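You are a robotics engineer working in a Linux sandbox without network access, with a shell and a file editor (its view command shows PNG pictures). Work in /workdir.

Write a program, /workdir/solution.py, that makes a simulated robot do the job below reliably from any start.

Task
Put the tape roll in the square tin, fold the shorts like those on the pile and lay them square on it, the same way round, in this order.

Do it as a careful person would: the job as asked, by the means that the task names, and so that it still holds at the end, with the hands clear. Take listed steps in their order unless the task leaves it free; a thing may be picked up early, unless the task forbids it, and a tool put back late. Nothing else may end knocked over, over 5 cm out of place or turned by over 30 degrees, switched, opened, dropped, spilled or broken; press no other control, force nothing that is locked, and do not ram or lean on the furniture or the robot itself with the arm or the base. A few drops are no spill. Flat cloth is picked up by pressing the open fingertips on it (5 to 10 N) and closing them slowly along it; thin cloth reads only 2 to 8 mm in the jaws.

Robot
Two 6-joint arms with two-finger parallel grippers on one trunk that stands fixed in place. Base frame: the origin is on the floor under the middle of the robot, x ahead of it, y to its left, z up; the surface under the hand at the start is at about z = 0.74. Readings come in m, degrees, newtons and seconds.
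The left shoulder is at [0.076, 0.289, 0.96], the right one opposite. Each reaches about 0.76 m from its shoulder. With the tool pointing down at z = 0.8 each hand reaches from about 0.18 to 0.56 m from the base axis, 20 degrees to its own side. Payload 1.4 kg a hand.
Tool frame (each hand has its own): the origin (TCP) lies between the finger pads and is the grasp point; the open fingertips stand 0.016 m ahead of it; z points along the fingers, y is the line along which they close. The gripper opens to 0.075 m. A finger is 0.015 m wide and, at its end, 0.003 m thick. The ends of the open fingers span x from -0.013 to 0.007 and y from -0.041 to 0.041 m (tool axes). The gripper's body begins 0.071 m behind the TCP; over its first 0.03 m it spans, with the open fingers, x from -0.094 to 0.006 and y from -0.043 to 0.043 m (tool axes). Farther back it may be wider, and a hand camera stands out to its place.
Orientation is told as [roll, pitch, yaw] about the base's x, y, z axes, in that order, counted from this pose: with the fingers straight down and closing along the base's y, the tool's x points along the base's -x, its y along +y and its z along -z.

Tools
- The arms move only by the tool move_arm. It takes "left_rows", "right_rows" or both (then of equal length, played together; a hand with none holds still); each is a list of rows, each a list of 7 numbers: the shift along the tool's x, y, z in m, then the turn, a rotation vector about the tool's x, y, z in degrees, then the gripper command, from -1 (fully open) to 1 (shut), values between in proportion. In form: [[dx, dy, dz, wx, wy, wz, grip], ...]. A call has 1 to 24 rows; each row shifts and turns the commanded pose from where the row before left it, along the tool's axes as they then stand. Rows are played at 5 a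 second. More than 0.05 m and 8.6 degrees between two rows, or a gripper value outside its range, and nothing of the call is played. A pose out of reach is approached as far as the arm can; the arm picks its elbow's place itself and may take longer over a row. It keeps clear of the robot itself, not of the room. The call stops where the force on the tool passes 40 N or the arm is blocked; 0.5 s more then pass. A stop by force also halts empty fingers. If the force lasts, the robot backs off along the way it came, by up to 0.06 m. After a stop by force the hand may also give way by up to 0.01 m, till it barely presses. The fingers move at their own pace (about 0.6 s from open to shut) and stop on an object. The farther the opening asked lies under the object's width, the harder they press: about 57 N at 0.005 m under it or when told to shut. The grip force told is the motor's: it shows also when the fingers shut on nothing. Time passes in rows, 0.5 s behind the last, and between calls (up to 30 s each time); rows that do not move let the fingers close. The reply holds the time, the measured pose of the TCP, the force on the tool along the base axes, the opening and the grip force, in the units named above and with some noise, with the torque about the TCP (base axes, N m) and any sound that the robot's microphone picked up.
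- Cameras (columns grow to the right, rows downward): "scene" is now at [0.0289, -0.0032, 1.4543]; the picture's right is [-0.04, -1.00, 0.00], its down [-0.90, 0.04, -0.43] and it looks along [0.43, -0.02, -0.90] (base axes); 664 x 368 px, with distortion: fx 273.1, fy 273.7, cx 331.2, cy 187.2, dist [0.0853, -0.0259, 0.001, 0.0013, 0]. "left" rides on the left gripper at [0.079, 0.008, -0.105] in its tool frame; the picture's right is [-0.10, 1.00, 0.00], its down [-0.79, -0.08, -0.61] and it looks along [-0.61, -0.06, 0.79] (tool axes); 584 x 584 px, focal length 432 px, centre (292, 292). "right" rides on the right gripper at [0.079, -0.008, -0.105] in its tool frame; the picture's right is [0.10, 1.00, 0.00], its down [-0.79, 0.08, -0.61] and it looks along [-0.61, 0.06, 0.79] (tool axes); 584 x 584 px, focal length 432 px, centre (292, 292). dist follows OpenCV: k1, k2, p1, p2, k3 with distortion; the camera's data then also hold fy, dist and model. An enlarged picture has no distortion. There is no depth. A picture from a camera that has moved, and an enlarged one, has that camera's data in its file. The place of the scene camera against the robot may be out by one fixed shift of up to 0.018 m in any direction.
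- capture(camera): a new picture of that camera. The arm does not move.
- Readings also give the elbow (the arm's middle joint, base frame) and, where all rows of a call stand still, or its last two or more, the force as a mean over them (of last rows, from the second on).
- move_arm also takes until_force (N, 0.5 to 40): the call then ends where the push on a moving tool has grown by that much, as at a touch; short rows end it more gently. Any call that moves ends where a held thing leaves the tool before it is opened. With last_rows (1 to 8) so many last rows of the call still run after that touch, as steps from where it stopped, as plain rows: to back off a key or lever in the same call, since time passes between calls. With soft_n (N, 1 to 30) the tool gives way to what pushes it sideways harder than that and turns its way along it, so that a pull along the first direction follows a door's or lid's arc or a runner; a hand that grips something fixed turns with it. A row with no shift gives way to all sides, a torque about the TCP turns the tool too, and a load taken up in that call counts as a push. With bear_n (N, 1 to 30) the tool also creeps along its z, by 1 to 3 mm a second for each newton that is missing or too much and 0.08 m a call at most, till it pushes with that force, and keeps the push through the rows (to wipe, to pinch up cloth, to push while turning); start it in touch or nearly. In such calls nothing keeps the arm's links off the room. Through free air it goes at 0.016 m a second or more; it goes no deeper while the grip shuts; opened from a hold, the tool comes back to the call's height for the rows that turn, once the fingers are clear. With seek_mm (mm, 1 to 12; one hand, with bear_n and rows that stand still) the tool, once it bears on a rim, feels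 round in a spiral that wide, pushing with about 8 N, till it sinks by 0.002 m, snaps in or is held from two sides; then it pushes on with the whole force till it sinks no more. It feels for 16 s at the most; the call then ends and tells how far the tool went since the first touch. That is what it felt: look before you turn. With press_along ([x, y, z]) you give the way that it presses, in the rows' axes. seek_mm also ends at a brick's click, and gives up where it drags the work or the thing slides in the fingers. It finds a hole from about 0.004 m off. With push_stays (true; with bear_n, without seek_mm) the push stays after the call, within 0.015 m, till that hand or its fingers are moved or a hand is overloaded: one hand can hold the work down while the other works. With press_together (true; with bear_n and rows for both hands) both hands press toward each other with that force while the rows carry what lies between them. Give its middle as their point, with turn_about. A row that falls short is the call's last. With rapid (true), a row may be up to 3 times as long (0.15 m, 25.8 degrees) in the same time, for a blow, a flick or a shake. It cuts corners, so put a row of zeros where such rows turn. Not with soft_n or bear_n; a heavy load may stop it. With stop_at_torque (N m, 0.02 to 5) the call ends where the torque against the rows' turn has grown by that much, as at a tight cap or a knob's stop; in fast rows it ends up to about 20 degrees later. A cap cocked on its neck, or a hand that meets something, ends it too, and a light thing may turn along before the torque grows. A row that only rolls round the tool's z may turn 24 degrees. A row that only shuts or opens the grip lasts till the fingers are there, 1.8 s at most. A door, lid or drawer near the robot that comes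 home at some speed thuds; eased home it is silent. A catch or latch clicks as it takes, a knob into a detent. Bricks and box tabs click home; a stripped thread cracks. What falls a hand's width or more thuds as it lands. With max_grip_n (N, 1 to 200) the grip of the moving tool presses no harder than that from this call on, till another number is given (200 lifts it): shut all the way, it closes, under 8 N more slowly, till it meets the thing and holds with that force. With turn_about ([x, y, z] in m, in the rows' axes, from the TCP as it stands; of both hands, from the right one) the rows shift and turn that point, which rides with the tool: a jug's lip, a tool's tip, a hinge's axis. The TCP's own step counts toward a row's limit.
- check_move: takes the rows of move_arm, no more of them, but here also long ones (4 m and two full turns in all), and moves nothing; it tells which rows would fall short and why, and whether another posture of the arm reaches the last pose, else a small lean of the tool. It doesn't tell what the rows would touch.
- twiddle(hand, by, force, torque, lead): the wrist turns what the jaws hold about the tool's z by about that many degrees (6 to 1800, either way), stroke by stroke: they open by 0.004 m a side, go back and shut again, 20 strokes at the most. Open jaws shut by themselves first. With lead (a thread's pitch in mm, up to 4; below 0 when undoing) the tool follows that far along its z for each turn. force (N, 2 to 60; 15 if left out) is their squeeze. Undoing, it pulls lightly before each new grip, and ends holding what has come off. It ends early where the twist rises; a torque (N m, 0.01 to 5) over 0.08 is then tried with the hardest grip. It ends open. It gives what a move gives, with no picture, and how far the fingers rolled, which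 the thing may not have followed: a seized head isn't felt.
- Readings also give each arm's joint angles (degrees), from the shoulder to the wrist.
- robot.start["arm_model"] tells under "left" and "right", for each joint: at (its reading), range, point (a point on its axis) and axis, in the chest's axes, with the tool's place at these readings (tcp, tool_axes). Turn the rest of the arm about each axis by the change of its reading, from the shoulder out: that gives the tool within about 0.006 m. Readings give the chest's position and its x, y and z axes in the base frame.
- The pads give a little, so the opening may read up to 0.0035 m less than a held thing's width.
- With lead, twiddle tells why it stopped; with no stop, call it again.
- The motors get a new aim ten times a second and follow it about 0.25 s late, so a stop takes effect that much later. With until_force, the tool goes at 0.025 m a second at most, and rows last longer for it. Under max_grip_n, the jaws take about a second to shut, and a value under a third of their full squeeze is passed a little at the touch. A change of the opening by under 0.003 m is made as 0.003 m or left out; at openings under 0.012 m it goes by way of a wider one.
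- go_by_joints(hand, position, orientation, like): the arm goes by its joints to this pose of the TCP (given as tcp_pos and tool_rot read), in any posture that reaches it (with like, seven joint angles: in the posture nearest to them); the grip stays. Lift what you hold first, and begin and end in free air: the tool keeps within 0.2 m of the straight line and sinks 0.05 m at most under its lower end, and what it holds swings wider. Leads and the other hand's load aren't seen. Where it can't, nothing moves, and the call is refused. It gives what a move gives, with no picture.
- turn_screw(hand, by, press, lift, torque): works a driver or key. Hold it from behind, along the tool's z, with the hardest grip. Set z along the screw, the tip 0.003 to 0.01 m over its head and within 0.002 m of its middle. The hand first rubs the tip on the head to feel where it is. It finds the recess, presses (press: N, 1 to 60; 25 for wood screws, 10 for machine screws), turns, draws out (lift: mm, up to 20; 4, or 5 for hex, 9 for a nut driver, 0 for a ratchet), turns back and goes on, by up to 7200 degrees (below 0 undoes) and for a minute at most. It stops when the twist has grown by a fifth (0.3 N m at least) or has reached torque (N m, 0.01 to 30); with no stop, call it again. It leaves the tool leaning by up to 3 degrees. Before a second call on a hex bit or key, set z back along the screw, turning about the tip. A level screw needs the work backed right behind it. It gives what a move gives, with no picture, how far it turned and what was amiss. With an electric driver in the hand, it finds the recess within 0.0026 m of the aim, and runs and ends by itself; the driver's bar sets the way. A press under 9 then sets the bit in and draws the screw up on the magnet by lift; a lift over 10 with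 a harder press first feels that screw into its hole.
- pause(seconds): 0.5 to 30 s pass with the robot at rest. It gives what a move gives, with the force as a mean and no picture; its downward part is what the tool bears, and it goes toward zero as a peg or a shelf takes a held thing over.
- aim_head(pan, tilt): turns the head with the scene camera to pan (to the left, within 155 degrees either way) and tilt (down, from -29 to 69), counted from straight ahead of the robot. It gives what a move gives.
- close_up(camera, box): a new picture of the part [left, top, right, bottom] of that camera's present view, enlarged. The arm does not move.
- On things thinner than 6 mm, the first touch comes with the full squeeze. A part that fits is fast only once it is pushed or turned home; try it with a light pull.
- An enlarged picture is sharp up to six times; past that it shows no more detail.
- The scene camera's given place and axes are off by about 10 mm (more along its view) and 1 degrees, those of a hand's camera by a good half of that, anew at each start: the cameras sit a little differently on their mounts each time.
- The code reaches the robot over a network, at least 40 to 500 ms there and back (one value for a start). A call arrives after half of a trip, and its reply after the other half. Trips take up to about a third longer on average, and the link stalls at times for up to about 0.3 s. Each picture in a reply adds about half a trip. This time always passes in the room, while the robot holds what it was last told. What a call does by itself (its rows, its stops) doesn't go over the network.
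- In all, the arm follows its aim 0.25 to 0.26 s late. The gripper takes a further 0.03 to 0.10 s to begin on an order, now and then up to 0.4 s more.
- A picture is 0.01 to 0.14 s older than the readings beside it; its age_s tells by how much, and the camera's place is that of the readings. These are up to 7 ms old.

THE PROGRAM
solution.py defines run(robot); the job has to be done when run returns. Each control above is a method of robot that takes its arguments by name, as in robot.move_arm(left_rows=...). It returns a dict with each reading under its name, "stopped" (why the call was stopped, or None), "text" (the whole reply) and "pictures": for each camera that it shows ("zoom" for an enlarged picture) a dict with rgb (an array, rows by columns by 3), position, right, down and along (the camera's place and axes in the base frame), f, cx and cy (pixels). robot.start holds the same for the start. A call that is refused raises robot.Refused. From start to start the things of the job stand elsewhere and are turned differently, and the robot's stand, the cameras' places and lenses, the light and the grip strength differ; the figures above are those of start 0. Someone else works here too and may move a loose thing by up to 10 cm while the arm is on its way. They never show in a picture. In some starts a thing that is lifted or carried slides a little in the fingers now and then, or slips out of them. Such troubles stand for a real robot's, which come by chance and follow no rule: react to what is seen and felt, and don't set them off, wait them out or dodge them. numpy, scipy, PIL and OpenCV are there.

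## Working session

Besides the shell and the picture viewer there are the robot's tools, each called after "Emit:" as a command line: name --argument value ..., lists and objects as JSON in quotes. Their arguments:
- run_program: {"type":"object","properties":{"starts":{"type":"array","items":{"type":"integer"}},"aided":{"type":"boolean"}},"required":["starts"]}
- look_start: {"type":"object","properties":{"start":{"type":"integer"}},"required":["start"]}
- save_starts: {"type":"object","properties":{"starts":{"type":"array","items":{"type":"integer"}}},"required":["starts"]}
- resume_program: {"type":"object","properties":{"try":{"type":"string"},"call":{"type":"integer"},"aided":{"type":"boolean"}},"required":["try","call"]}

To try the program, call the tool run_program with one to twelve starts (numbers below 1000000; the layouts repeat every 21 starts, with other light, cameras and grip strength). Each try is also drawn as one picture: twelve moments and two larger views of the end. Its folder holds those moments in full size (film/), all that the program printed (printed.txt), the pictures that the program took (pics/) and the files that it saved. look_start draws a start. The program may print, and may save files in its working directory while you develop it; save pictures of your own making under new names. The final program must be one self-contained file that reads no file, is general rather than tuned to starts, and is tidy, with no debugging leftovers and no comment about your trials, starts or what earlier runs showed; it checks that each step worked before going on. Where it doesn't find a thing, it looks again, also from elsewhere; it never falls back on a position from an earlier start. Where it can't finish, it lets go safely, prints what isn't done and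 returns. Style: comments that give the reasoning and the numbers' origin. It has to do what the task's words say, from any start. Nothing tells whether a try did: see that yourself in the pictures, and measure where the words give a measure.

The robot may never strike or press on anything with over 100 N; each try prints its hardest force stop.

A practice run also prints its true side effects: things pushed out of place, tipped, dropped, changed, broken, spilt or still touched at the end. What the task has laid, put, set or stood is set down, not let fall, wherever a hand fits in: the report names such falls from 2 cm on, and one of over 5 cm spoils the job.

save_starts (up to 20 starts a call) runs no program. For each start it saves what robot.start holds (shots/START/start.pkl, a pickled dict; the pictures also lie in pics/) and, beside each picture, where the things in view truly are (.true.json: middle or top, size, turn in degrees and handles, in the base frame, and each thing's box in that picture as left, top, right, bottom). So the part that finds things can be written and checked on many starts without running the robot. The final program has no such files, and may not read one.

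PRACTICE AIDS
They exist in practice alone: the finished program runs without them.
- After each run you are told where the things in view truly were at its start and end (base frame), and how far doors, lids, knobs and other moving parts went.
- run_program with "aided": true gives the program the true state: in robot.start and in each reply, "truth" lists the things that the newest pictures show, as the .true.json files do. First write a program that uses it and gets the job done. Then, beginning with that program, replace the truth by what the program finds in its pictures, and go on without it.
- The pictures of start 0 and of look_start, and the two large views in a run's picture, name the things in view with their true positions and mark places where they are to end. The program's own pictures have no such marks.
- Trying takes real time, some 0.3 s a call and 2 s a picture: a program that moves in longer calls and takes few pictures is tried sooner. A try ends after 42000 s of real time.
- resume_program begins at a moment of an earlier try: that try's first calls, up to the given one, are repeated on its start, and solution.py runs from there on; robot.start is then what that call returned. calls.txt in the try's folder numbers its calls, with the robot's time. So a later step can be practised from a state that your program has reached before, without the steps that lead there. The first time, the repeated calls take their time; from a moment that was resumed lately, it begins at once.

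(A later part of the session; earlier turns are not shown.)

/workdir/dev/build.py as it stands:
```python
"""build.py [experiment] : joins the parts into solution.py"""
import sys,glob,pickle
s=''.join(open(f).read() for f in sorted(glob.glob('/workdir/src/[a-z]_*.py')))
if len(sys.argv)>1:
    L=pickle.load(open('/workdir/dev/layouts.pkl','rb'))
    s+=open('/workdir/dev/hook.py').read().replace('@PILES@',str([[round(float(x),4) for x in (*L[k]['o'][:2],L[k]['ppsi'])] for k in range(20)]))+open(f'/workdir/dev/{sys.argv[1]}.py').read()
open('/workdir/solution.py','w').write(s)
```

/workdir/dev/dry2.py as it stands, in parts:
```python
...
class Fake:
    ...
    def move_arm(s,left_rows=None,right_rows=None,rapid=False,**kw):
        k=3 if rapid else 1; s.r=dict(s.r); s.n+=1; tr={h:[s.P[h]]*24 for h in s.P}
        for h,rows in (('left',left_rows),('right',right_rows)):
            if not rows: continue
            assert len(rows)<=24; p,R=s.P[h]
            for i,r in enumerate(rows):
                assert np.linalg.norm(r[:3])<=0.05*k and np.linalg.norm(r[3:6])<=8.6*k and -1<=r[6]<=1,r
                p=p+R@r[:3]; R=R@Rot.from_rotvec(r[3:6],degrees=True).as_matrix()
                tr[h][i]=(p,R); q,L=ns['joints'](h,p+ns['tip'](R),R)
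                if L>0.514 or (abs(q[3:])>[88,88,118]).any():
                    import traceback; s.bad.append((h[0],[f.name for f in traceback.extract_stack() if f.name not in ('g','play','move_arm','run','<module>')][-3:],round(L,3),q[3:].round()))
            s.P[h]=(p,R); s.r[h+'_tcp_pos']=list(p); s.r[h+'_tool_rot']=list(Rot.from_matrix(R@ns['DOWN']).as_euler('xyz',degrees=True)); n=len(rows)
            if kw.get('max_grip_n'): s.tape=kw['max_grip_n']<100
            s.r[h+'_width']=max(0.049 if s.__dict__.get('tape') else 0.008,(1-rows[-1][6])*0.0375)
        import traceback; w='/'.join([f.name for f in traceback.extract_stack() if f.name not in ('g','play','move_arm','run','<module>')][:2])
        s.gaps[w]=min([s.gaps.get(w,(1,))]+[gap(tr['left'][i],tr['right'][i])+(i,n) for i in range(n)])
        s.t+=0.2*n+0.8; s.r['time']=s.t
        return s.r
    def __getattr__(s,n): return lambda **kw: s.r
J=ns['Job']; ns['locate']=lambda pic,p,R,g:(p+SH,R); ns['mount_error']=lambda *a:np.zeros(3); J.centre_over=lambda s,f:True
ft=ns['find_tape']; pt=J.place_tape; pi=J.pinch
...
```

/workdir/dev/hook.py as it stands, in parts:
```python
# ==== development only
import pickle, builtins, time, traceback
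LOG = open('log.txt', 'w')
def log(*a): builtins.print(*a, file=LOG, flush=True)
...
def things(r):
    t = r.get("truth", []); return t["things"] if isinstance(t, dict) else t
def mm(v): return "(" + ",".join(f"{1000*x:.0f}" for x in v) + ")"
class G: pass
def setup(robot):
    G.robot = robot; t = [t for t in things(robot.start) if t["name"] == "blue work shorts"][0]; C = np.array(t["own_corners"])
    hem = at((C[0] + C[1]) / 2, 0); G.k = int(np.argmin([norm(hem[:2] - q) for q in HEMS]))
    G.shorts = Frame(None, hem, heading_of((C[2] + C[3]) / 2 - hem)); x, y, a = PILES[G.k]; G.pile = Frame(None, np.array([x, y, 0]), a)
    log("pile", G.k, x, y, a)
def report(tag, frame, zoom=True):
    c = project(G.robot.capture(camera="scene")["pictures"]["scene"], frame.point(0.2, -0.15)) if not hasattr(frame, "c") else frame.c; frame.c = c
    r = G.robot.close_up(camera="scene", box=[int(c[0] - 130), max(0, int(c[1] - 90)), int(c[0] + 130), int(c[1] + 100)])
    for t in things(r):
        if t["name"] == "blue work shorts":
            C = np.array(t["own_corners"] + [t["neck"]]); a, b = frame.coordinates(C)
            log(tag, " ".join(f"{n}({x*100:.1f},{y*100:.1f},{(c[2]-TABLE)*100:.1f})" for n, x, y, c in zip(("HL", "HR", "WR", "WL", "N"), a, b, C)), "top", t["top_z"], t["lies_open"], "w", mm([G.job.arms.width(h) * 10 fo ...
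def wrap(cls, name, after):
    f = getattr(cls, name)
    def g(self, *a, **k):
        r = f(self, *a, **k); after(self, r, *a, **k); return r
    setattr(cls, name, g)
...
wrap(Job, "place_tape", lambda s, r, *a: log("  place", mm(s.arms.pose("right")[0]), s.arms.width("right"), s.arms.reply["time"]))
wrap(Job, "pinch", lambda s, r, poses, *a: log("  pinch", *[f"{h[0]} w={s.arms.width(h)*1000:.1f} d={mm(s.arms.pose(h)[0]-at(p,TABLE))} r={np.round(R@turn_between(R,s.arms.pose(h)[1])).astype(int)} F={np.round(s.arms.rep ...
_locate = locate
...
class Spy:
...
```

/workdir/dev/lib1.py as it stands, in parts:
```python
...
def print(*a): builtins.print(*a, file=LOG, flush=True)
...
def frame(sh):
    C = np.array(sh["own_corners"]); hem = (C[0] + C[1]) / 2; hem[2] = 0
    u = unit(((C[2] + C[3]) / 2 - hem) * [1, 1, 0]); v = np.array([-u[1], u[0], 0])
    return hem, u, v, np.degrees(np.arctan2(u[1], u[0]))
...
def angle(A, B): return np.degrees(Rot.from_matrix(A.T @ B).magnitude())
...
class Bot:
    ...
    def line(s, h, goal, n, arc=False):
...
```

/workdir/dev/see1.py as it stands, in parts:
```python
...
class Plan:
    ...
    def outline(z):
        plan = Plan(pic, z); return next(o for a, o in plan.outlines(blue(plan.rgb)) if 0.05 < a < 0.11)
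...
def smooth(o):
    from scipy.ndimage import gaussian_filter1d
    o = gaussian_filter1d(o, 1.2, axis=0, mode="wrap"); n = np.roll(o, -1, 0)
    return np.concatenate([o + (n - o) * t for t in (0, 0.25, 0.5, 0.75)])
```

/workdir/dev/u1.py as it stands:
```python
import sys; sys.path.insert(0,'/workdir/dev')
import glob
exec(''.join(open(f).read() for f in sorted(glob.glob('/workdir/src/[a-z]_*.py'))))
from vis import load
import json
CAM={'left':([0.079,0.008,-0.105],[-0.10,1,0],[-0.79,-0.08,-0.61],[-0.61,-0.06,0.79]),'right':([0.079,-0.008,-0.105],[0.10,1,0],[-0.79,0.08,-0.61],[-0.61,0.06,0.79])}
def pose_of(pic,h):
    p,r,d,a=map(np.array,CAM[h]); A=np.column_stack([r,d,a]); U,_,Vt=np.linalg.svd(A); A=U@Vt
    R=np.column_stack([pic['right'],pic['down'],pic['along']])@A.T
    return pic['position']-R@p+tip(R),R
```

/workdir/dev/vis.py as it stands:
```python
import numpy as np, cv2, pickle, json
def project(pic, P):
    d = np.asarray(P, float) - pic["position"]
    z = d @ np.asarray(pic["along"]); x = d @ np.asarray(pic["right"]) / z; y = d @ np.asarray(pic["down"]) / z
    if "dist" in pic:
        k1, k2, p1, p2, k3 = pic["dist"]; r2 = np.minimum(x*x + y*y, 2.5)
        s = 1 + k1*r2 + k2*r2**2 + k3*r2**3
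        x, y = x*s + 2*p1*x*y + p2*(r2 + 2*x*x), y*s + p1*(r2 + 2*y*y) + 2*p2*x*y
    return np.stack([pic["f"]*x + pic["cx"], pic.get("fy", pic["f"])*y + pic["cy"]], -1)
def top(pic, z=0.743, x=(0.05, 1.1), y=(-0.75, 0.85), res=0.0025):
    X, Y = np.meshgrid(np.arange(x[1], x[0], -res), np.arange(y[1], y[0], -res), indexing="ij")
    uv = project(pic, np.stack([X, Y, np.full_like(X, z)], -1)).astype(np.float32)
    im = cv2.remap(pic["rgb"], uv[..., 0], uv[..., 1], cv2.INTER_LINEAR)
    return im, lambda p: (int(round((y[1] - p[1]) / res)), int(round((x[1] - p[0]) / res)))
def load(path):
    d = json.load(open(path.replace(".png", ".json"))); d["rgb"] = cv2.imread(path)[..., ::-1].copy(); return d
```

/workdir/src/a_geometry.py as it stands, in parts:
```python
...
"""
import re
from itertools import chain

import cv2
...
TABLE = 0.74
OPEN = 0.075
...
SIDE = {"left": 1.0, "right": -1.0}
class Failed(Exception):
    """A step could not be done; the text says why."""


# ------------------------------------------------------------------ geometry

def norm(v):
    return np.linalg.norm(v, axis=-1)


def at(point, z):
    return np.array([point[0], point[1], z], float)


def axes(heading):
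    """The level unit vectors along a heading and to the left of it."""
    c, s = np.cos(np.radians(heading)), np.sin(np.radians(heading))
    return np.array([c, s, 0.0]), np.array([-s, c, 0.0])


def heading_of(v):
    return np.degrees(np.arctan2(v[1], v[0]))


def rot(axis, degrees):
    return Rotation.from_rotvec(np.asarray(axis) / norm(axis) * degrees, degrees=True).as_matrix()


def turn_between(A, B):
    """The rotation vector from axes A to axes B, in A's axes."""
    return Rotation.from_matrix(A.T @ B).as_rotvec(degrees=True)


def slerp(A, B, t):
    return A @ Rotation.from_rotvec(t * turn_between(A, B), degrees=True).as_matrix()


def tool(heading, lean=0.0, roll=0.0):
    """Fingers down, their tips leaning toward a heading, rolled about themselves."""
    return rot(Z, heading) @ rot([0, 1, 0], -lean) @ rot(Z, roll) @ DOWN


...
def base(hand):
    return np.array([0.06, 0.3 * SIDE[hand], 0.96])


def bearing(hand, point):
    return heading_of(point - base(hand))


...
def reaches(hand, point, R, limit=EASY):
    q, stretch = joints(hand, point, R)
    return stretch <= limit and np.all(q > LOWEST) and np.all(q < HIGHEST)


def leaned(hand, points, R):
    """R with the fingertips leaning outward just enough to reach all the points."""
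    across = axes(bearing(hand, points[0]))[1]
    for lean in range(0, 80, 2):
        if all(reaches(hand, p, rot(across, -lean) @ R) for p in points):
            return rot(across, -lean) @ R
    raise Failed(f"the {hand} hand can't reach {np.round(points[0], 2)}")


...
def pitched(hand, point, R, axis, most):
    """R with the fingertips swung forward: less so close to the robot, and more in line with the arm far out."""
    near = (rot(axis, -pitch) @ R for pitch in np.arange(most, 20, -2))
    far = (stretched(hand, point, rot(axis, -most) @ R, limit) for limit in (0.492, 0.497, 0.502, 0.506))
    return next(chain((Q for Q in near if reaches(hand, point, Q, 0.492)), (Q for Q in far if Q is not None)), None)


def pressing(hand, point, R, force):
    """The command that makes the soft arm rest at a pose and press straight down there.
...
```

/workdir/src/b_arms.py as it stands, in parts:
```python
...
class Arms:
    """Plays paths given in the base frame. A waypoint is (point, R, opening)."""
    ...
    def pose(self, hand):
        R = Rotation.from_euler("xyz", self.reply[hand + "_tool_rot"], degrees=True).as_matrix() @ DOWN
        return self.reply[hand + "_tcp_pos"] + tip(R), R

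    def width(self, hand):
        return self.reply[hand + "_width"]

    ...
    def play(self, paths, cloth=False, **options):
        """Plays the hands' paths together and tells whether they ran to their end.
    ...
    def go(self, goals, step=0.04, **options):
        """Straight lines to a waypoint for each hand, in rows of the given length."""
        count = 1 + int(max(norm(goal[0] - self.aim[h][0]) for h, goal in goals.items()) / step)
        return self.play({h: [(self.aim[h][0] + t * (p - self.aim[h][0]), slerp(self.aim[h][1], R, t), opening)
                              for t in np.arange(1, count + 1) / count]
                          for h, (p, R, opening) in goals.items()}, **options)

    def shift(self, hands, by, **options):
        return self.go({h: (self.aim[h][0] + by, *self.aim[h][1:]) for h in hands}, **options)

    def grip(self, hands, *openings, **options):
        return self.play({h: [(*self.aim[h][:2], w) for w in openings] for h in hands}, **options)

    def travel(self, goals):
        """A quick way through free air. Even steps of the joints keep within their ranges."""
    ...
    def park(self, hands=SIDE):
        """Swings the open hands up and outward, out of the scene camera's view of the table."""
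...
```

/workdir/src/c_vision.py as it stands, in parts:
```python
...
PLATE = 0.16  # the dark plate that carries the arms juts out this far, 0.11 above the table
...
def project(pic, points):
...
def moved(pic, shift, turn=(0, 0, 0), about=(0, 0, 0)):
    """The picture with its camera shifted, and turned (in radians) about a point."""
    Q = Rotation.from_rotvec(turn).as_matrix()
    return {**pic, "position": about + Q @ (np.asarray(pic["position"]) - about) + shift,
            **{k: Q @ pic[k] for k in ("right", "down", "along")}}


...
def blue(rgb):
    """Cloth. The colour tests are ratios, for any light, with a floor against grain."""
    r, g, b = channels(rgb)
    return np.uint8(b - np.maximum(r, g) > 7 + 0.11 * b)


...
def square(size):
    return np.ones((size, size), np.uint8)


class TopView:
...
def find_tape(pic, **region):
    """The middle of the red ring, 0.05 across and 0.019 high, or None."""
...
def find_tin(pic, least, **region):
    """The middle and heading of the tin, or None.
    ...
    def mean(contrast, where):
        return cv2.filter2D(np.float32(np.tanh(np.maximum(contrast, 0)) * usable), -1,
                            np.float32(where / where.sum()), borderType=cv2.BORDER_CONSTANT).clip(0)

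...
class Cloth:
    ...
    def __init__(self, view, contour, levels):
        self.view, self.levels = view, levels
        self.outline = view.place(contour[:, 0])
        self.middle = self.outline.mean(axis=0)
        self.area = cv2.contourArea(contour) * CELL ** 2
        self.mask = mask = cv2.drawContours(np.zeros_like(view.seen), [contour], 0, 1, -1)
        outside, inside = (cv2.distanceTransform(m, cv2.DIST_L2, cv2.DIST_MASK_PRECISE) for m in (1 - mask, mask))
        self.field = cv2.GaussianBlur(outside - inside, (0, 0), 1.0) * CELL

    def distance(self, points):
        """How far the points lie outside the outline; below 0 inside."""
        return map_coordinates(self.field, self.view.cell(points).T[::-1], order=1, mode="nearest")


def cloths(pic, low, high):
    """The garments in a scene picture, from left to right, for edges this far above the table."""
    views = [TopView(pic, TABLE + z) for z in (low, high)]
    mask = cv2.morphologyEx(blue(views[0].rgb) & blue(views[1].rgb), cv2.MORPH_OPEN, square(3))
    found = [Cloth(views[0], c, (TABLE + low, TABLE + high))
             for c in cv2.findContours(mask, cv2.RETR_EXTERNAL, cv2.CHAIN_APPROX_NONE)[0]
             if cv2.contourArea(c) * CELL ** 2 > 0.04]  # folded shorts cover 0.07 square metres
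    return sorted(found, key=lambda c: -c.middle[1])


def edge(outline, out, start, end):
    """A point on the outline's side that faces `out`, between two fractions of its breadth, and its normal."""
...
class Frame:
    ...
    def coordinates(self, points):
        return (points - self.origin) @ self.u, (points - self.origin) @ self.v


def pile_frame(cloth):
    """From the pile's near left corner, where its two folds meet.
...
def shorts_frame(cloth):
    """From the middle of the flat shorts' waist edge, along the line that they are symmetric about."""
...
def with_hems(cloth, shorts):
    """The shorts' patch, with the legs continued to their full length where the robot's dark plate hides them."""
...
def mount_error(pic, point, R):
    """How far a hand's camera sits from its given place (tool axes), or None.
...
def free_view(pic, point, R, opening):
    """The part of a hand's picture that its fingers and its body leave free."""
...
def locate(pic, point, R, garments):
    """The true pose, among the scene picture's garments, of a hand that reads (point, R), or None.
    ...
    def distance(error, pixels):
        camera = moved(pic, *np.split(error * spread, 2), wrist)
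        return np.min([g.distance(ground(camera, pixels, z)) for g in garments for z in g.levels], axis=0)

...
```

View /workdir/m0.png

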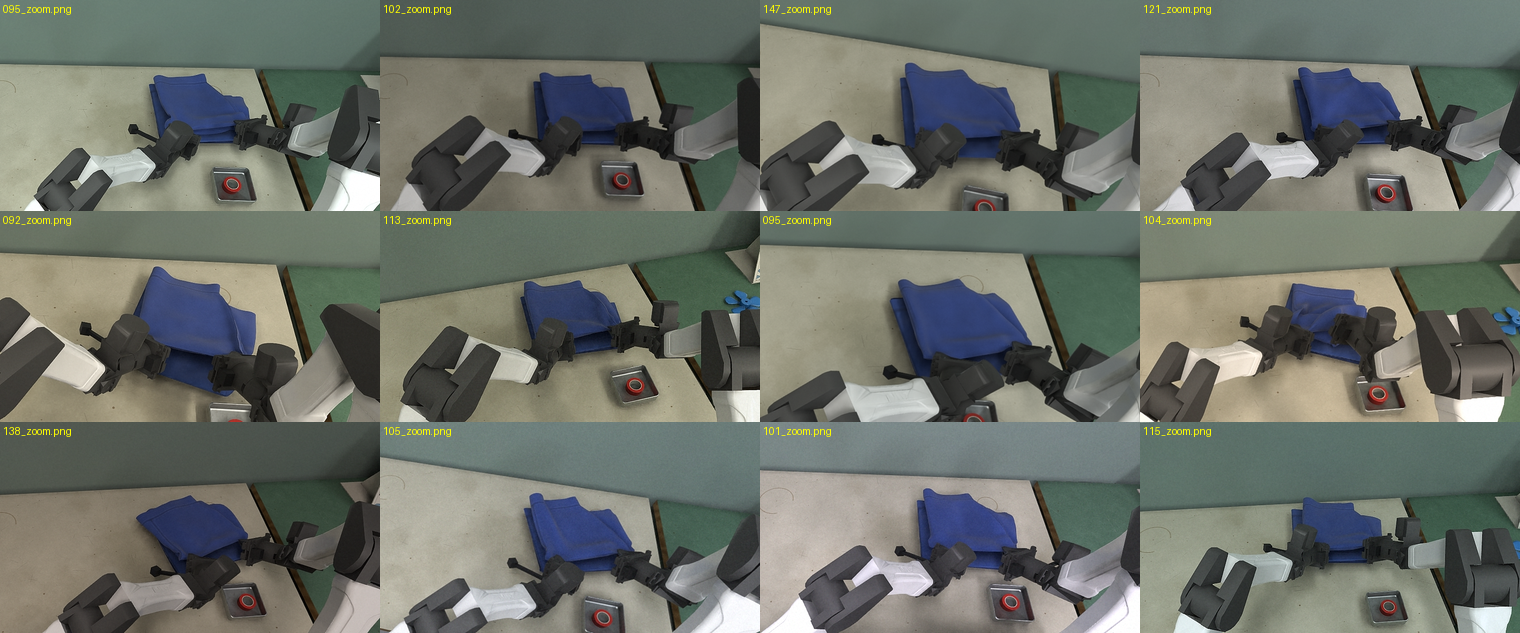

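```bash
cd /workdir && cat > src/d_job.py <<'EOF'


# ------------------------------------------------------------------- the job

VIEWS = [(0, 60), (0, 52), (-15, 62), (15, 62), (-30, 55)]  # the head's pan and tilt; the first shows the whole table
FLAT, HALVED, PILED = (0.003, 0.007), (0.004, 0.010), (0.007, 0.026)  # heights between which cloth edges lie
PILE_TOP = TABLE + 0.032  # two pairs, each 0.016 thick
SEAT = 0.27  # from the waist edge to the second fold, whose bulge makes up the pile's depth of 0.278
CAMERA = np.array([0.082, 0, -0.121])  # a hand's camera from its fingertips, in the tool's axes

# What the jaws read on a single ridge of this cloth, on two under load, and on a full fresh bite of two.
ONE_PLY, TWO_PLIES, FULL_BITE = 0.0015, 0.0028, 0.0053

# The hands' way, (ahead, up) from where they land. Swung forward and brought down
# fast, the hanging cloth lands stretched out ahead of them and not in a heap.
SWING = [(-0.22, 0.32), (-0.09, 0.28), (0, 0.32), (0, 0.175), (0, 0.05)]


def clearance(point, tin):
    """How far a point lies outside the tin's rim; below 0 inside."""
    middle, heading = tin
    return np.max(abs(np.array(axes(heading)) @ (point - middle))) - 0.055


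class Job:
    def __init__(self, robot):
        self.robot, self.arms = robot, Arms(robot)
        self.views, self.head = list(VIEWS), None
        self.mount = {h: np.zeros(3) for h in SIDE}
        self.misread = {}  # each hand's reading less its true place, at its last sighting
        self.rest = {}  # where each hand could put down what it holds
        self.shorts = None  # their frame as they lay flat; the right leg stays there through the first fold

    def retried(self, step, times=3):
        """Runs a step that begins with a fresh look; after a failure it looks from another angle."""
        for _ in range(times - 1):
            try:
                return step()
            except Failed:
                self.withdraw()
                self.views.append(self.views.pop(0))
        return step()

    def withdraw(self):
        """Puts down whatever the hands still hold, and clears the table."""
        holding = {h: pose for h, pose in self.rest.items() if self.arms.aim[h][2] == 0 and self.arms.width(h) > ONE_PLY}
        if holding:
            self.arms.go({h: (at(p, max(p[2], self.arms.aim[h][0][2])), R, 0) for h, (p, R) in holding.items()}, cloth=True)
            self.arms.go({h: (p, R, 0) for h, (p, R) in holding.items()}, step=0.015, cloth=True)
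        self.arms.grip(SIDE, 0.06, max_grip_n=200)
        for hand in SIDE:
            self.arms.shift([hand], max(0, TABLE + 0.1 - self.arms.aim[hand][0][2]) * Z, step=0.03)
        self.arms.park()

    # ---- looking

    def scene_picture(self):
        return self.robot.capture(camera="scene")["pictures"]["scene"]

    def search(self, what, finder):
        """Clears the view and turns the head till finder makes something of its picture."""
        self.arms.park()
        for _ in VIEWS:
            if self.head != self.views[0]:
                self.head = self.views[0]
                self.robot.aim_head(pan=self.head[0], tilt=self.head[1])
            found = finder(self.scene_picture())
            if found is not None:
                return found
            self.views.append(self.views.pop(0))
        raise Failed(f"can't see {what}")

    def garments(self, levels):
        """The shorts, with their edges at these heights, and the pile."""
        def finder(pic):
            low, high = cloths(pic, *levels), cloths(pic, *PILED)
            if len(low) < 2 or len(high) < 2:
                return None
            return max(low, key=lambda c: c.area), min(high, key=lambda c: c.area)

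        return self.search("the shorts and the pile lying apart", finder)

    def hand_picture(self, hand):
        pic = self.robot.capture(camera=hand)["pictures"][hand]
        point, R = self.arms.pose(hand)
        pic = moved(pic, R @ self.mount[hand])
        return {**pic, "free": free_view(pic, point, R, self.arms.width(hand))}

    def approach(self, goals, way):
        """Comes to the waypoints along the same last stretch each time, so that friction and play repeat."""
        starts = {h: (p - way, R, opening) for h, (p, R, opening) in goals.items()}
        if not self.arms.travel(starts) and not all(self.arms.travel({h: starts[h]}) for h in starts):
            raise Failed("an arm is blocked")
        self.arms.go(goals, step=0.02)

    def sight(self, poses, offsets, way, garments):
        """The commands that bring the hands truly to these poses, found by looking from this far off them."""
        views = {h: p + offsets[h] for h, (p, _) in poses.items()}
        shifts, turns = {h: np.zeros(3) for h in poses}, {h: np.eye(3) for h in poses}
        for attempt in range(6):
            for h in views:
                views[h][0] += max(0, PLATE + 0.015 - (views[h] + poses[h][1] @ CAMERA)[0])
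            self.approach({h: (p + shifts[h], turns[h] @ poses[h][1], OPEN) for h, p in views.items()}, way)
            for h in list(views):
                pic = self.hand_picture(h)
                true = locate(pic, *self.arms.pose(h), garments)
                if true is None:
                    views[h] = views[h] - 0.03 * pic["along"]  # stand back for a wider view
                    continue
                point, R, _ = self.arms.aim[h]
                shifts[h], turns[h] = point - true[0], R @ true[1].T
                self.misread[h] = self.arms.pose(h)[0] - true[0]
                if norm(views[h] - true[0]) < 0.014 + 0.003 * attempt:  # what is left after so small a step is a few mm
                    del views[h]
            if not views:
                return {h: (p + shifts[h], turns[h] @ R) for h, (p, R) in poses.items()}
        raise Failed("the hand cameras don't show the cloth where the scene camera saw it")

    def check_cameras(self):
        """Measures how the hand cameras sit, with the fingers held over the plain cloth of the legs."""
        shorts = shorts_frame(self.garments(FLAT)[0])
        hands = list(SIDE)
        for u in (-0.33, -0.38, -0.3):
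            points = {h: shorts.point(u, 0.2 * SIDE[h], TABLE + 0.04) for h in hands}
            self.approach({h: (p, leaned(h, [p], tool(bearing(h, p))), OPEN) for h, p in points.items()}, -0.04 * Z)
            for hand in points:
                error = mount_error(self.hand_picture(hand), *self.arms.pose(hand))
                if error is not None:
                    self.mount[hand] = error
                    hands.remove(hand)
            if not hands:
                return

    # ---- the tape

    def stow_tape(self):
        """Picks and places the roll till the scene camera shows it in the tin."""
        def finder(pic):
            tape, tin = find_tape(pic), find_tin(pic, 0.42, high=(0.9, 0.4))
            return None if tape is None or tin is None else (tape, tin, cloths(pic, *FLAT))

        for _ in range(8):
            tape, tin, garments = self.search("the tape roll and the tin", finder)
            if clearance(tape, tin) < -0.02:  # its radius, less the camera's error
                return
            if self.pick_tape(tape, tin, garments):
                self.place_tape(tin)
            self.withdraw()
        raise Failed("the tape roll won't go into the tin")

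    def centre_over(self, finder, back=0.0):
        """Steers the right hand over what finder sees in its camera; False if it sees nothing.

        The picture ends 0.07 from the fingers on the camera's side, so a wide
        thing is looked at from this far back.
        """
        for _ in range(6):
            point, R = self.arms.pose("right")
            pic = self.hand_picture("right")
            place = finder(pic, low=point - 0.18, high=point + 0.18)
            error = -0.03 * pic["along"] if place is None else at(place + back * R[:, 0] - point, 0)
            if norm(error) < 0.006:  # half the room between the roll and an open finger
                return self.arms.shift(["right"], at(place - point, 0), step=0.02)
            if point[2] > TABLE + 0.09 and place is None or not self.arms.shift(["right"], error, step=0.02):
                break
        return False

    def lower_to(self, z):
        """Lowers the right hand slowly and tells whether it got down, or stands on the roll or the rim."""
        self.arms.shift(["right"], (z - self.arms.pose("right")[0][2]) * Z, step=0.008)
        return self.arms.pose("right")[0][2] < z + 0.014

    def holds_tape(self):
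        return self.arms.width("right") > 0.015

    def pick_tape(self, tape, tin, garments):
        # One lean that reaches both roll and tin keeps the roll level all the way.
        low = at(tape, TABLE)
        as_far = at(base("right") + norm((tin[0] - base("right"))[:2]) * axes(bearing("right", tape))[0], TABLE)

        def room(R):
            """Fingers clear of tin and cloth, and level with each other."""
            fingers = tape + np.outer([-0.04, 0.04], R[:, 1])
            gaps = [clearance(f, tin) - 0.015 for f in fingers] + [g.distance(fingers).min() for g in garments]
            return min(0.03, *gaps) - OPEN * abs(R[2, 1])

        R = max((leaned("right", [low, as_far], tool(bearing("right", tape) + roll))
                 for roll in sorted(range(-75, 91, 15), key=abs)), key=room)
        self.approach({"right": (at(tape, TABLE + 0.055), R, OPEN)}, -0.04 * Z)
        if not (self.centre_over(find_tape) and self.lower_to(TABLE + 0.002)):
            return False
        self.arms.grip(["right"], 0, max_grip_n=30)  # firm, yet gentle on the card core
        self.rest = {"right": self.arms.aim["right"][:2]}
        return self.holds_tape()

    def place_tape(self, tin):
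        """Brings the roll to rest in the tin, unless it slips out or the tin isn't there."""
        def tin_middle(pic, **region):
            found = find_tin(pic, 0.18, **region)  # the roll and the fingers hide half of the rim
            return found and found[0]

        start, R, _ = self.arms.aim["right"]
        over = at(tin[0], TABLE + 0.05)  # just clear of the rim, so that a slip is no great fall
        # The fingers have the most room to open along a diagonal of the tin.
        swing = bearing("right", over) - bearing("right", start)
        diagonal = swing + (tin[1] - heading_of(R[:, 1]) - swing) % 90 - 45
        Q = rot(Z, diagonal if reaches("right", at(over, TABLE), rot(Z, diagonal) @ R) else swing) @ R
        self.arms.go({"right": (at(start, over[2]), R, 0)}, step=0.015)
        if not self.holds_tape():
            return
        over[2] += over[2] - self.arms.pose("right")[0][2]  # the arm sags
        self.arms.go({"right": (at(start, over[2]), R, 0)})
        if not self.holds_tape() or not self.arms.go({"right": (over, Q, 0)}, step=0.025):
            return
        if self.centre_over(tin_middle, back=0.015) and self.holds_tape() and self.lower_to(TABLE + 0.005):
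            self.rest = {}

    # ---- the shorts

    def pinch(self, poses, way, opening, forces):
        """Presses the open fingertips on the cloth, shuts them slowly, and gives the poses that the hands came to."""
        self.approach({h: (p + 0.04 * Z, R, opening) for h, (p, R) in poses.items()}, way)
        self.arms.play({h: [(p + z * Z, R, opening) for z in (0.03, 0.02, 0.013, 0.006)] +
                        [(*pressing(h, p, R, t * forces[h]), opening) for t in (0, 0.2, 0.45, 0.75, 1)]
                        for h, (p, R) in poses.items()})
        self.arms.grip(poses, *np.linspace(opening, 0.013, 8)[1:], 0.006, 0, cloth=True)
        self.rest.update({h: (p + 0.03 * Z, R) for h, (p, R) in poses.items()})
        reached = {h: self.arms.pose(h) for h in poses}
        self.arms.play({h: [(*pose, 0)] for h, pose in reached.items()}, cloth=True)  # ends the press
        return reached

    def unpinch(self, hands, opening):
        """Lets go of a ridge on the table without dragging it."""
        steps = (0.004, 0), (0.012, 0), (0.012, 0.02), (0.012, opening), (0.025, opening), (0.07, opening)
        poses = {h: self.arms.pose(h) for h in hands}
        self.arms.play({h: [(p + z * Z, R, w) for z, w in steps] for h, (p, R) in poses.items()}, cloth=True)

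    def fold_in_half(self):
        """Lays the left leg on the right one, by its outer edge 0.07 above the hem; the waist follows."""
        flat, pile = self.garments(FLAT)
        if flat.area < 3 * pile.area:  # spread out, they cover about three and a half times as much
            raise Failed("the shorts don't lie spread out")
        self.shorts = shorts = shorts_frame(flat)
        garments = with_hems(flat, shorts), pile
        along, across = shorts.coordinates(garments[0].outline)
        u = along.min() + 0.07
        half = np.ptp(across[abs(along - u) < 0.004]) / 2 - 0.012
        start, end = shorts.point(u, half), shorts.point(u - 0.012, 0.003 - half)  # the free cloth trails a little
        # The jaws straddle the edge, tilted so that the finger on the cloth touches first.
        grips = (rot(shorts.u, -3) @ tool(shorts.heading, lean) for lean in range(0, 45, 3))
        R = first((R for R in grips if reaches("left", start - 0.02 * Z, R)), "the left hem")
        Q = leaned("left", [end - 0.06 * shorts.v], R)
        way, offset = -0.04 * (shorts.v + Z), {"left": 0.04 * Z - 0.028 * shorts.u}
        end, Q = self.sight({"left": (end, Q)}, offset, way, garments)["left"]  # later the held cloth hides it
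        start, R = self.sight({"left": (start, R)}, offset, way, garments)["left"]
        for attempt in range(4):
            bite = self.pinch({"left": (start - 0.005 * attempt * shorts.v, R)}, way, 0.05, {"left": 10 + 2 * attempt})
            if self.arms.width("left") > ONE_PLY:
                break
            self.unpinch(["left"], 0.05)
        else:
            raise Failed("the fingers don't get hold of the left leg")

        deeper = (start - bite["left"][0]) @ shorts.v * shorts.v
        start, end = start - deeper, end + deeper
        # A low stroke rolls the fold along instead of lifting the other leg.
        stroke = [(start + t * (end - start) + 0.03 * np.sin(np.pi * t) * shorts.u +
                   (0.03 + 0.035 * min(1, 5 * t, 5 - 5 * t)) * Z, slerp(R, Q, t * t), 0) for t in np.linspace(0, 1, 19)]
        if not self.arms.play({"left": stroke + [(end + 0.01 * Z, Q, 0)]}, cloth=True) or self.arms.width("left") < 0.001:
            raise Failed("the left leg slipped out of the fingers")
        # The edge stands up in the jaws; the inner finger wipes it down on its way out.
        sweep = [(0, 0.01), (0.015, 0.01), (0.03, 0.01), (0.045, 0.01), (0.055, 0.013), (0.055, 0.05), (0.05, 0.09)]
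        self.arms.play({"left": [(end - s * shorts.v + z * Z, Q, 0.03) for s, z in sweep]}, cloth=True)
        if shorts.coordinates(self.garments(HALVED)[0].outline)[1].max() > 0.04:
            raise Failed("the left half of the shorts didn't come over")

    def take_up(self):
        """Pinches both ends of the second fold's line. Gives the pile, and the hands' readings at the end of the lay."""
        shorts = self.shorts
        halved, pile = self.garments(HALVED)
        garments = with_hems(halved, shorts), pile
        pile = pile_frame(pile)
        along, across = shorts.coordinates(garments[0].outline)
        fold, seam = across[abs(along + SEAT - 0.04) < 0.02].max(), across[abs(along + SEAT - 0.01) < 0.004].min()
        # The hands lean in from the sides, to keep their bodies apart, and close along the legs.
        stances = sorted(((yaw, lean) for yaw in range(0, 46, 5) for lean in range(26, 39, 2)), key=lambda s: 1.5 * s[0] + s[1])
        holds, ends = {}, {}
        for h, v in (("left", fold - 0.045), ("right", seam + 0.028)):  # inside the crotch's slit, and near the side seam
            p = shorts.point(-SEAT, v)
            grips = (tool(shorts.heading - SIDE[h] * (90 - yaw), lean) for yaw, lean in stances)
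            holds[h] = p, first((R for R in grips if reaches(h, p, R, 0.5)), "the middle of the shorts")
            # The fold bulges toward the robot as it is let go, and the first fold stands out past the pile's.
            ends[h] = pile.point(0.01, 0.012 + v - fold, PILE_TOP), rot(Z, pile.heading - shorts.heading) @ holds[h][1]

        # The empty hands sight the pile first: later the shorts hang in front of their cameras.
        self.sight({h: (p, pitched(h, p + 0.02 * pile.u, R, pile.v, 55)) for h, (p, R) in ends.items()},
                   {h: 0.012 * pile.u + 0.045 * SIDE[h] * pile.v + 0.05 * Z for h in SIDE}, -0.04 * (pile.u + Z), garments)
        ends = {h: (p + self.misread[h], R) for h, (p, R) in ends.items()}
        self.arms.shift(SIDE, 0.06 * Z)
        way = 0.03 * shorts.v - 0.04 * Z
        holds = self.sight(holds, {h: 0.04 * SIDE[h] * shorts.v - 0.1 * shorts.u + 0.06 * Z for h in SIDE}, way, garments)

        thin = list(SIDE)
        for attempt in range(4):
            # To take the lower ply along needs a harder press than one ply, most of all at the open side.
            reached = self.pinch({h: holds[h] for h in thin}, way, OPEN,
                                 {"left": min(17 + 4 * attempt, 26), "right": min(22 + 3 * attempt, 28)})
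            thin = []
            for h, (point, Q) in reached.items():
                # A hand that stood on one finger has been drawn toward it and levelled; next time it starts so.
                p, R = holds[h]
                holds[h] = p, rot(shorts.v, 1.3 * (R @ turn_between(R, Q)) @ shorts.v) @ R
                if self.arms.width(h) < FULL_BITE + 0.1 * abs((point - p) @ shorts.u) - 0.0006 * attempt:
                    thin.append(h)
            if not thin:
                low = dict(self.arms.aim)
                self.arms.shift(SIDE, 0.05 * Z, step=0.02, cloth=True)
                thin = [h for h in SIDE if self.arms.width(h) < TWO_PLIES]
                if not thin:
                    return pile, ends
                self.arms.go(low, step=0.02, cloth=True)
            self.unpinch(thin, OPEN)
        raise Failed("the fingers don't get hold of both legs")

    def lay_on_pile(self):
        """Lifts the shorts by the fold line, lands them across the pile's far edge and draws them back smooth."""
        pile, ends = self.retried(self.take_up)

        def poses(ahead, height, aside=0.0, offsets=None):
            """The fingers point forward, along the cloth, as far as the grippers' bodies clear the pile."""
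            points = {h: p + ahead * pile.u + aside * pile.v + height * Z + (offsets[h] if offsets else 0)
                      for h, (p, _) in ends.items()}
            pitch = np.interp(height, [0.02, 0.12], [55, 70])
            return {h: (p, pitched(h, p, ends[h][1], pile.v, pitch), 0) for h, p in points.items()}

        def landing(aside):
            """As far out as the arms reach; beyond 0.17 only where the swing needs room from the robot."""
            for far in np.arange(np.clip(0.55 - pile.origin[0], 0.17, 0.21), -0.1, -0.005):
                with suppress(Failed):
                    return far, [poses(far + ahead, height, aside) for ahead, height in SWING]
            raise Failed("the pile is out of reach")

        # Landing a little to the right and drawing left pulls out the legs' corners, but costs the left arm reach.
        aside = next((a for a in (-0.03, -0.015) if landing(a)[0] > 0.11), 0.0)
        far, swing = landing(aside)
        for _ in range(3):
            self.swing_down(swing)
            sag = {h: 0.006 * SIDE[h] * pile.v + (self.arms.aim[h][0] - self.arms.pose(h)[0]) * Z for h in SIDE}
            self.arms.go(poses(far - 0.015, 0.028, aside, sag), step=0.015, cloth=True)
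            self.arms.go(poses(max(far - 0.04, 0.03), 0.026, 0, sag), step=0.015, cloth=True)
            self.arms.go(poses(0.03, 0.024, 0, sag), step=0.015, cloth=True)
            if self.covers_far_edge(pile):
                break
        # The soft arms trail their commands; the last stretch makes up for that, but keeps the fold line taut.
        lag = {h: p - self.arms.pose(h)[0] for h, (p, _, _) in poses(0.03, 0.024).items()}
        apart = (lag["left"] - lag["right"]) @ pile.v / 2
        self.arms.go(poses(0, 0.018, 0, {h: sag[h] + lag[h] - SIDE[h] * apart * pile.v for h in SIDE}), step=0.01, cloth=True)
        self.arms.grip(SIDE, 0.025)
        self.arms.play({h: [(p + s * (Z - R[:, 2]), R, opening) for s in (0.01, 0.024, 0.04, 0.07)]
                        for h, (p, R, opening) in self.arms.aim.items()}, cloth=True)
        self.check_stack(pile)

    def swing_down(self, swing):
        """Lifts the shorts clear of the table, carries them to the start of the swing and lands them."""
        carry, down = {}, {}
        for h in SIDE:
            # One attitude through the swing leaves all of the joints' speed to the stroke.
            level = swing[-2][h][1]
            start, *down[h] = [(p, level if reaches(h, p, level) else Q, 0) for p, Q, _ in (s[h] for s in swing[:-1])] + [swing[-1][h]]
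            (p, R, _), (q, Q, _) = self.arms.aim[h], start
            carry[h] = [(at(p + (q - p) * t ** 2.5, p[2] + (q[2] - p[2]) * min(1, 1.6 * t)), slerp(R, Q, min(1, 1.4 * t)), 0)
                        for t in np.sin(np.linspace(0, np.pi / 2, 19)[1:])]  # slowing down, so that they hang still
        if not self.arms.play(carry, cloth=True):
            raise Failed("an arm is blocked")
        if min(self.arms.width(h) for h in SIDE) < 0.001:
            raise Failed("the shorts slipped out of the fingers")
        self.robot.pause(seconds=0.5)
        self.rest = {h: waypoint[:2] for h, waypoint in swing[-1].items()}
        self.arms.play(down, cloth=True, rapid=True)

    def covers_far_edge(self, pile):
        """Stretched out and 0.03 short of their place, the shorts show beyond the pile's waist edge."""
        pic = self.scene_picture()
        along, across = pile.coordinates(pile.cloth.outline)
        beyond = [pile.point(along[abs(across - v) < 0.01].max() + 0.005, v, TABLE + PILED[1]) for v in np.arange(-0.16, -0.05, 0.02)]
        return map_coordinates(blue(pic["rgb"]), project(pic, beyond).T[::-1], order=0).mean() > 0.5

    def check_stack(self, pile):
        """All the cloth in view has to lie in one stack, within 0.025 of the pile's edges."""
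        stacks = self.search("the pile", lambda pic: cloths(pic, PILED[0], 0.055) or None)
        over = max(np.percentile(pile.cloth.distance(s.outline), 95) for s in stacks)
        if over > 0.025:
            raise Failed(f"the shorts stand out past the pile by {100 * over:.0f} cm")


def run(robot):
    job = Job(robot)
    steps = {"put the tape roll in the tin": job.stow_tape,
             "fold one leg of the shorts over the other": lambda: job.retried(job.fold_in_half, 4),
             "fold the shorts across and lay them square on the pile": job.lay_on_pile}
    try:
        job.retried(job.check_cameras)
        for name in list(steps):
            steps[name]()
            del steps[name]
    except (Failed, robot.Refused) as reason:
        with suppress(robot.Refused):
            job.withdraw()
        print(f"Not done: {'; '.join(steps)}. Reason: {reason}")
EOF
python - <<'EOF'
p='/workdir/src/a_geometry.py'; s=open(p).read()
s=s.replace('''import re
from itertools''','''import re
from contextlib import suppress
from itertools''')
s=s.replace('''    """A step could not be done; the text says why."""
''','''    """A step could not be done; the text says why."""


def first(choices, what):
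    """The first of the ways to reach something."""
    for choice in choices:
        return choice
    raise Failed(f"{what} is out of reach")
''')
s=s.replace('''    return next(chain((Q for Q in near if reaches(hand, point, Q, 0.492)), (Q for Q in far if Q is not None)), None)''','''    return first(chain((Q for Q in near if reaches(hand, point, Q, 0.492)), (Q for Q in far if Q is not None)), "the pile")''')
s=s.replace('''    for lean in range(0, 80, 2):
        if all(reaches(hand, p, rot(across, -lean) @ R) for p in points):
            return rot(across, -lean) @ R
    raise Failed(f"the {hand} hand can't reach {np.round(points[0], 2)}")
''','''    leans = (rot(across, -lean) @ R for lean in range(0, 80, 2))
    return first((Q for Q in leans if all(reaches(hand, p, Q) for p in points)), f"the place {np.round(points[0], 2)}")
''')
open(p,'w').write(s)
p='/workdir/src/c_vision.py'; s=open(p).read()
s=s.replace('''    """The garments in a scene picture, from left to right, for edges this far above the table."""''','''    """The garments that a scene picture shows whole, for edges this far above the table."""''')
s=s.replace('''    return sorted(found, key=lambda c: -c.middle[1])
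''','''    return [c for c in found if views[0].seen[cv2.dilate(c.mask, square(5)) > 0].all()]
''')
s=s.replace('''        self.middle = self.outline.mean(axis=0)
''','')
open(p,'w').write(s)
EOF
grep -n "\.middle" src/*.py dev/{dry2,piles,loc,hook}.py
cat > dev/areas.py <<'EOF'
exec(open('/workdir/dev/u1.py').read())
for d in sorted(glob.glob(f'runs/{sys.argv[1]}_start*'),key=lambda d:int(d.split('start')[1])):
    fs=sorted(glob.glob(d+'/pics/*scene.png')); p=load(fs[1]); fl=max(cloths(p,*FLAT),key=lambda c:c.area); pl=min(cloths(p,*PILED),key=lambda c:c.area); sh=shorts_frame(fl); pile=pile_frame(pl)
    hv=[]
    for f in fs[2:-3]:
        c=cloths(load(f),*HALVED)
        if len(c)==2: c=max(c,key=lambda c:c.area); hv.append(round(sh.coordinates(c.outline)[1].max(),3))
    e=cloths(load(fs[-1]),PILED[0],0.055)
    J=Job.__new__(Job); J.scene_picture=lambda: load(fs[-2])
    print(d[-3:],round(fl.area,3),round(pl.area,3),round(fl.area/pl.area,2),hv[-1],[np.round(np.percentile(pl.distance(s.outline),[5,50,95,100]),3) for s in e],J.covers_far_edge(pile))
EOF
python dev/areas.py 021
```

```text
105 0.238 0.065 3.67 -0.003 [array([-0.078, -0.004,  0.013,  0.016])] False
106 0.253 0.07 3.62 -0.004 [array([-0.083, -0.001,  0.06 ,  0.067])] False
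107 0.236 0.064 3.67 -0.004 [array([-0.082, -0.001,  0.112,  0.126])] False
108 0.246 0.068 3.64 -0.002 [array([-0.084, -0.001,  0.051,  0.06 ])] False
110 0.244 0.068 3.61 -0.005 [array([-0.094, -0.002,  0.084,  0.091])] False
113 0.241 0.065 3.71 -0.011 [] False
114 0.23 0.062 3.71 -0.006 [array([-0.072, -0.001,  0.126,  0.142])] False
117 0.238 0.066 3.61 -0.007 [] False
118 0.244 0.064 3.81 0.312 [array([-0.081, -0.001,  0.082,  0.095])] False
120 0.24 0.065 3.69 -0.004 [array([-0.077, -0.002,  0.032,  0.05 ])] False
121 0.243 0.069 3.53 0.004 [array([-0.079, -0.001,  0.07 ,  0.08 ])] False
124 0.242 0.066 3.65 -0.013 [] False
```

```bash
cd /workdir && cat > dev/areas.py <<'EOF'
exec(open('/workdir/dev/u1.py').read())
for d in sorted(glob.glob(f'runs/{sys.argv[1]}_start*'),key=lambda d:int(d.split('start')[1])):
    fs=sorted(glob.glob(d+'/pics/*scene.png')); zs=sorted(glob.glob(d+'/pics/*zoom.png')); p=load(fs[1]); pl=min(cloths(p,*PILED),key=lambda c:c.area); pile=pile_frame(pl)
    if len(zs)<3: continue
    out=[]
    for top in (0.055,0.07):
        e=cloths(load(zs[-1]),PILED[0],top)
        out+=[(np.round(100*np.percentile(pl.distance(s.outline),[0,50,90,95,100]),1),round(s.area/pl.area,2)) for s in e]
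    J=Job.__new__(Job); J.scene_picture=lambda: load(zs[-2])
    print(d[-3:],*out,J.covers_far_edge(pile))
EOF
python dev/areas.py 021; python dev/areas.py 019
```

```text
105 (array([-3.2, -0.1,  1. ,  1.1,  1.4]), 0.98) (array([-4.6, -0.1,  0.8,  1. ,  1.2]), 0.87) True
106 (array([-3. , -0.1,  1.1,  1.2,  1.6]), 0.96) (array([-4.6, -0.1,  0.4,  0.6,  1. ]), 0.87) True
107 (array([-1.8,  0.1,  0.9,  1. ,  1.2]), 1.0) (array([-3. , -0.4,  0.4,  0.4,  0.6]), 0.91) True
108 (array([-1.4, -0.1,  0.7,  1. ,  1.2]), 0.99) (array([-3. , -0.4, -0.1,  0.1,  0.3]), 0.89) True
110 (array([-2.9, -0. ,  3.5,  3.9,  4.2]), 1.04) (array([-4.4, -0.4,  3.6,  3.9,  4.2]), 0.96) True
113 (array([-2.5, -0.2,  0.4,  1.3,  2.2]), 0.95) (array([-3.7, -0.3,  0.1,  0.2,  1.2]), 0.85) True
114 (array([-2.8,  0.4,  1.2,  1.8,  3.2]), 1.06) (array([-2.6, -0.1,  1. ,  1.2,  2.1]), 0.97) True
117 (array([-3.6, -0.6,  0.1,  0.2,  0.4]), 0.85) (array([-5.5, -0.8,  0.1,  0.2,  0.3]), 0.76) True
118 (array([-1.5, -0.1,  1.3,  1.9,  3. ]), 1.01) (array([-2.5, -0.2,  0.5,  1.7,  2.9]), 0.91) True
120 (array([-1.9, -0.1,  0.8,  1. ,  1.2]), 0.99) (array([-3. , -0.4,  0.4,  0.6,  0.8]), 0.9) True
121 (array([-1.6, -0.1,  1. ,  1.1,  1.4]), 0.99) (array([-3.1, -0.3,  0.1,  0.2,  0.5]), 0.9) True
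124 (array([-3.4, -0.1,  1.4,  1.8,  2.1]), 0.97) (array([-5.2, -0.1,  1. ,  1.2,  1.5]), 0.87) True
t84 (array([-3.4, -0.1,  1.8,  1.8,  2.4]), 1.0) (array([-4.6, -0.3,  1.4,  1.8,  1.9]), 0.89) True
t88 (array([-3.6,  1.2,  3.6,  4.4,  5.2]), 1.1) (array([-5.3,  0.9,  3.3,  4.1,  4.9]), 1.0) True
t90 (array([-3.9, -0. ,  2.4,  3. ,  3.2]), 0.96) (array([-5. , -0.2,  2.4,  3. ,  3.2]), 0.85) True
t91 (array([-3.1, -0.3,  1.3,  1.4,  1.6]), 0.96) (array([-4.5, -0.4,  1.3,  1.4,  1.6]), 0.85) True
t96 (array([-3.6, -0.4,  1.7,  2.2,  3. ]), 0.92) (array([-5.4, -0.5,  1.7,  1.9,  2.5]), 0.83) True
t97 (array([-6.9,  1.8, 13.7, 14.2, 14.5]), 1.31) (array([-8. ,  1.8, 13.7, 14.2, 14.5]), 1.2) True
102 (array([-2.5, -0.1,  0.8,  0.9,  1.4]), 0.99) (array([-3.8, -0.4,  0.8,  0.8,  1. ]), 0.89) True
```

```bash
cd /workdir && python - <<'EOF'
p='/workdir/src/d_job.py'; s=open(p).read()
s=s.replace("poses(max(far - 0.04, 0.03), 0.026, 0, sag)","poses(max(far - 0.035, 0.04), 0.026, 0, sag)").replace("poses(0.03, 0.024","poses(0.04, 0.024").replace("and 0.03 short of their place","and 0.04 short of their place")
open(p,'w').write(s)
p='/workdir/dev/hook.py'; s=open(p).read()
s=s.replace('''    G.robot = robot; t =''','''    G.robot = robot; G.k = None
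    if not things(robot.start): log("pile ?"); return
    t =''')
s=s.replace('''def report(tag, frame, zoom=True):
    c = project(G.robot.capture(camera="scene")["pictures"]["scene"], frame.point(0.2, -0.15)) if not hasattr(frame, "c") else frame.c; frame.c = c
''','''def report(tag, frame, zoom=True):
    c = project(G.scene, frame.point(0.2, -0.15))
''')
s=s.replace('''d={mm(s.arms.pose(h)[0]-at(p,TABLE))} r={np.round(R@turn_between(R,s.arms.pose(h)[1])).astype(int)} F={np.round(s.arms.reply[h+'_force']).astype(int)}"''','''d={mm(r[h][0]-p)} r={np.round(R@turn_between(R,r[h][1])).astype(int)} F={G.press[h]}"''')
s+='''wrap(Job, "scene_picture", lambda s, r: setattr(G, "scene", r))
wrap(Job, "withdraw", lambda s, r: log("  withdraw", round(s.arms.reply["time"]), *[sys.exc_info()[1]] * (sys.exc_info()[1] is not None)))
_grip = Arms.grip
def _g(s, hands, *a, **k):
    G.press = {h: np.round(np.r_[s.reply[h + "_force"], 100 * np.array(s.reply[h + "_wrist_torque"])]).astype(int) for h in SIDE}
    return _grip(s, hands, *a, **k)
Arms.grip = _g
_init = Job.__init__
def _i(s, robot):
    setup(robot); G.job = s; _init(s, Spy(robot))
Job.__init__ = _i
def widths(): return mm([G.job.arms.width(h) * 10 for h in SIDE])
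'''
s=s.replace("import pickle, builtins","import sys, pickle, builtins")
open(p,'w').write(s)
EOF
cat > dev/e6.py <<'EOF'
def pile_of(): return G.pile if G.k is not None else G.seen
def _taken(s, r): G.seen = r[0]; log("  lifted", widths())
wrap(Job, "take_up", _taken)
wrap(Job, "fold_in_half", lambda s, r: G.k is None or report("folded", G.shorts))
wrap(Job, "swing_down", lambda s, r, swing: log("landed", mm(G.seen.coordinates(swing[-1]["left"][0])), widths()))
def _mid(s, r, pile):
    log("  covers", r); report("mid", pile_of())
    for h in SIDE: s.robot.capture(camera=h)
wrap(Job, "covers_far_edge", _mid)
_check = Job.check_stack
def _c(s, pile):
    s.arms.park(); report("end", pile_of()); _check(s, pile)
Job.check_stack = _c
EOF
python - <<'EOF'
p='/workdir/dev/dry2.py'; s=open(p).read()
s=s.replace("J.centre_over=lambda s,f:True","J.centre_over=lambda s,f,**k:True; J.covers_far_edge=lambda s,p:True; J.check_stack=lambda s,p:s.arms.park()")
open(p,'w').write(s)
EOF
python dev/build.py e6 && time python dev/dry2.py "0,0,0"; grep landed log.txt | tr '\n' ' '
```

```text
0 t 124 calls 61 0  
Not done: fold the shorts across and lay them square on the pile. Reason: the fingers don't get hold of both legs
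1 t 252 calls 133 0  
2 t 127 calls 61 0  
3 t 127 calls 61 0  
4 t 125 calls 61 0  
5 t 125 calls 61 0  
Not done: fold the shorts across and lay them square on the pile. Reason: the fingers don't get hold of both legs
6 t 249 calls 133 0  
Not done: fold the shorts across and lay them square on the pile. Reason: the fingers don't get hold of both legs
7 t 253 calls 133 0  
Not done: fold the shorts across and lay them square on the pile. Reason: the fingers don't get hold of both legs
8 t 252 calls 133 0  
9 t 127 calls 61 0  
Not done: fold the shorts across and lay them square on the pile. Reason: the fingers don't get hold of both legs
10 t 253 calls 133 0  
Not done: fold the shorts across and lay them square on the pile. Reason: the fingers don't get hold of both legs
11 t 254 calls 133 0  
Not done: fold the shorts across and lay them square on the pile. Reason: the fingers don't get hold of both legs
12 t 252 calls 133 0  
13 t 127 calls 61 0  
Not done: fold the shorts across and lay them square on the pile. Reason: the fingers don't get hold of both legs
14 t 253 calls 133 0  
15 t 127 calls 61 0  
16 t 125 calls 61 0  
17 t 126 calls 61 0  
18 t 123 calls 61 0  
Not done: fold the shorts across and lay them square on the pile. Reason: the fingers don't get hold of both legs
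19 t 252 calls 133 0  
landed (125,-48) (80,80) landed (180,-63) (80,80) landed (180,-63) (80,80) landed (160,-63) (80,80) landed (180,-63) (80,80) landed (198,-63) (80,80) landed (180,-63) (80,80) landed (160,-63) (80,80) landed (180,-63) (80,80) landed (180,-63) (80,80) landed (125,-48) (80,80) 
real	1m36.658s
user	1m35.203s
sys	0m4.989s
```

```bash
cd /workdir && sed -i "s/else 0.008,(1-rows/else 0.014,(1-rows/" dev/dry2.py && python dev/dry2.py "0,0,0" 1 6 7 8 10 11 12 14 19; grep landed log.txt | tr '\n' ' '
```

```text
1 t 103 calls 48 0  
6 t 101 calls 49 0  
7 t 102 calls 49 0  
8 t 103 calls 49 0  
10 t 104 calls 49 0  
11 t 103 calls 49 0  
12 t 100 calls 49 0  
14 t 103 calls 49 0  
19 t 101 calls 49 0  
landed (180,-63) (140,140) landed (125,-33) (140,140) landed (180,-63) (140,140) landed (175,-63) (140,140) landed (180,-63) (140,140) landed (180,-63) (140,140) landed (75,-33) (140,140) landed (180,-63) (140,140) landed (140,-63) (140,140) 
```

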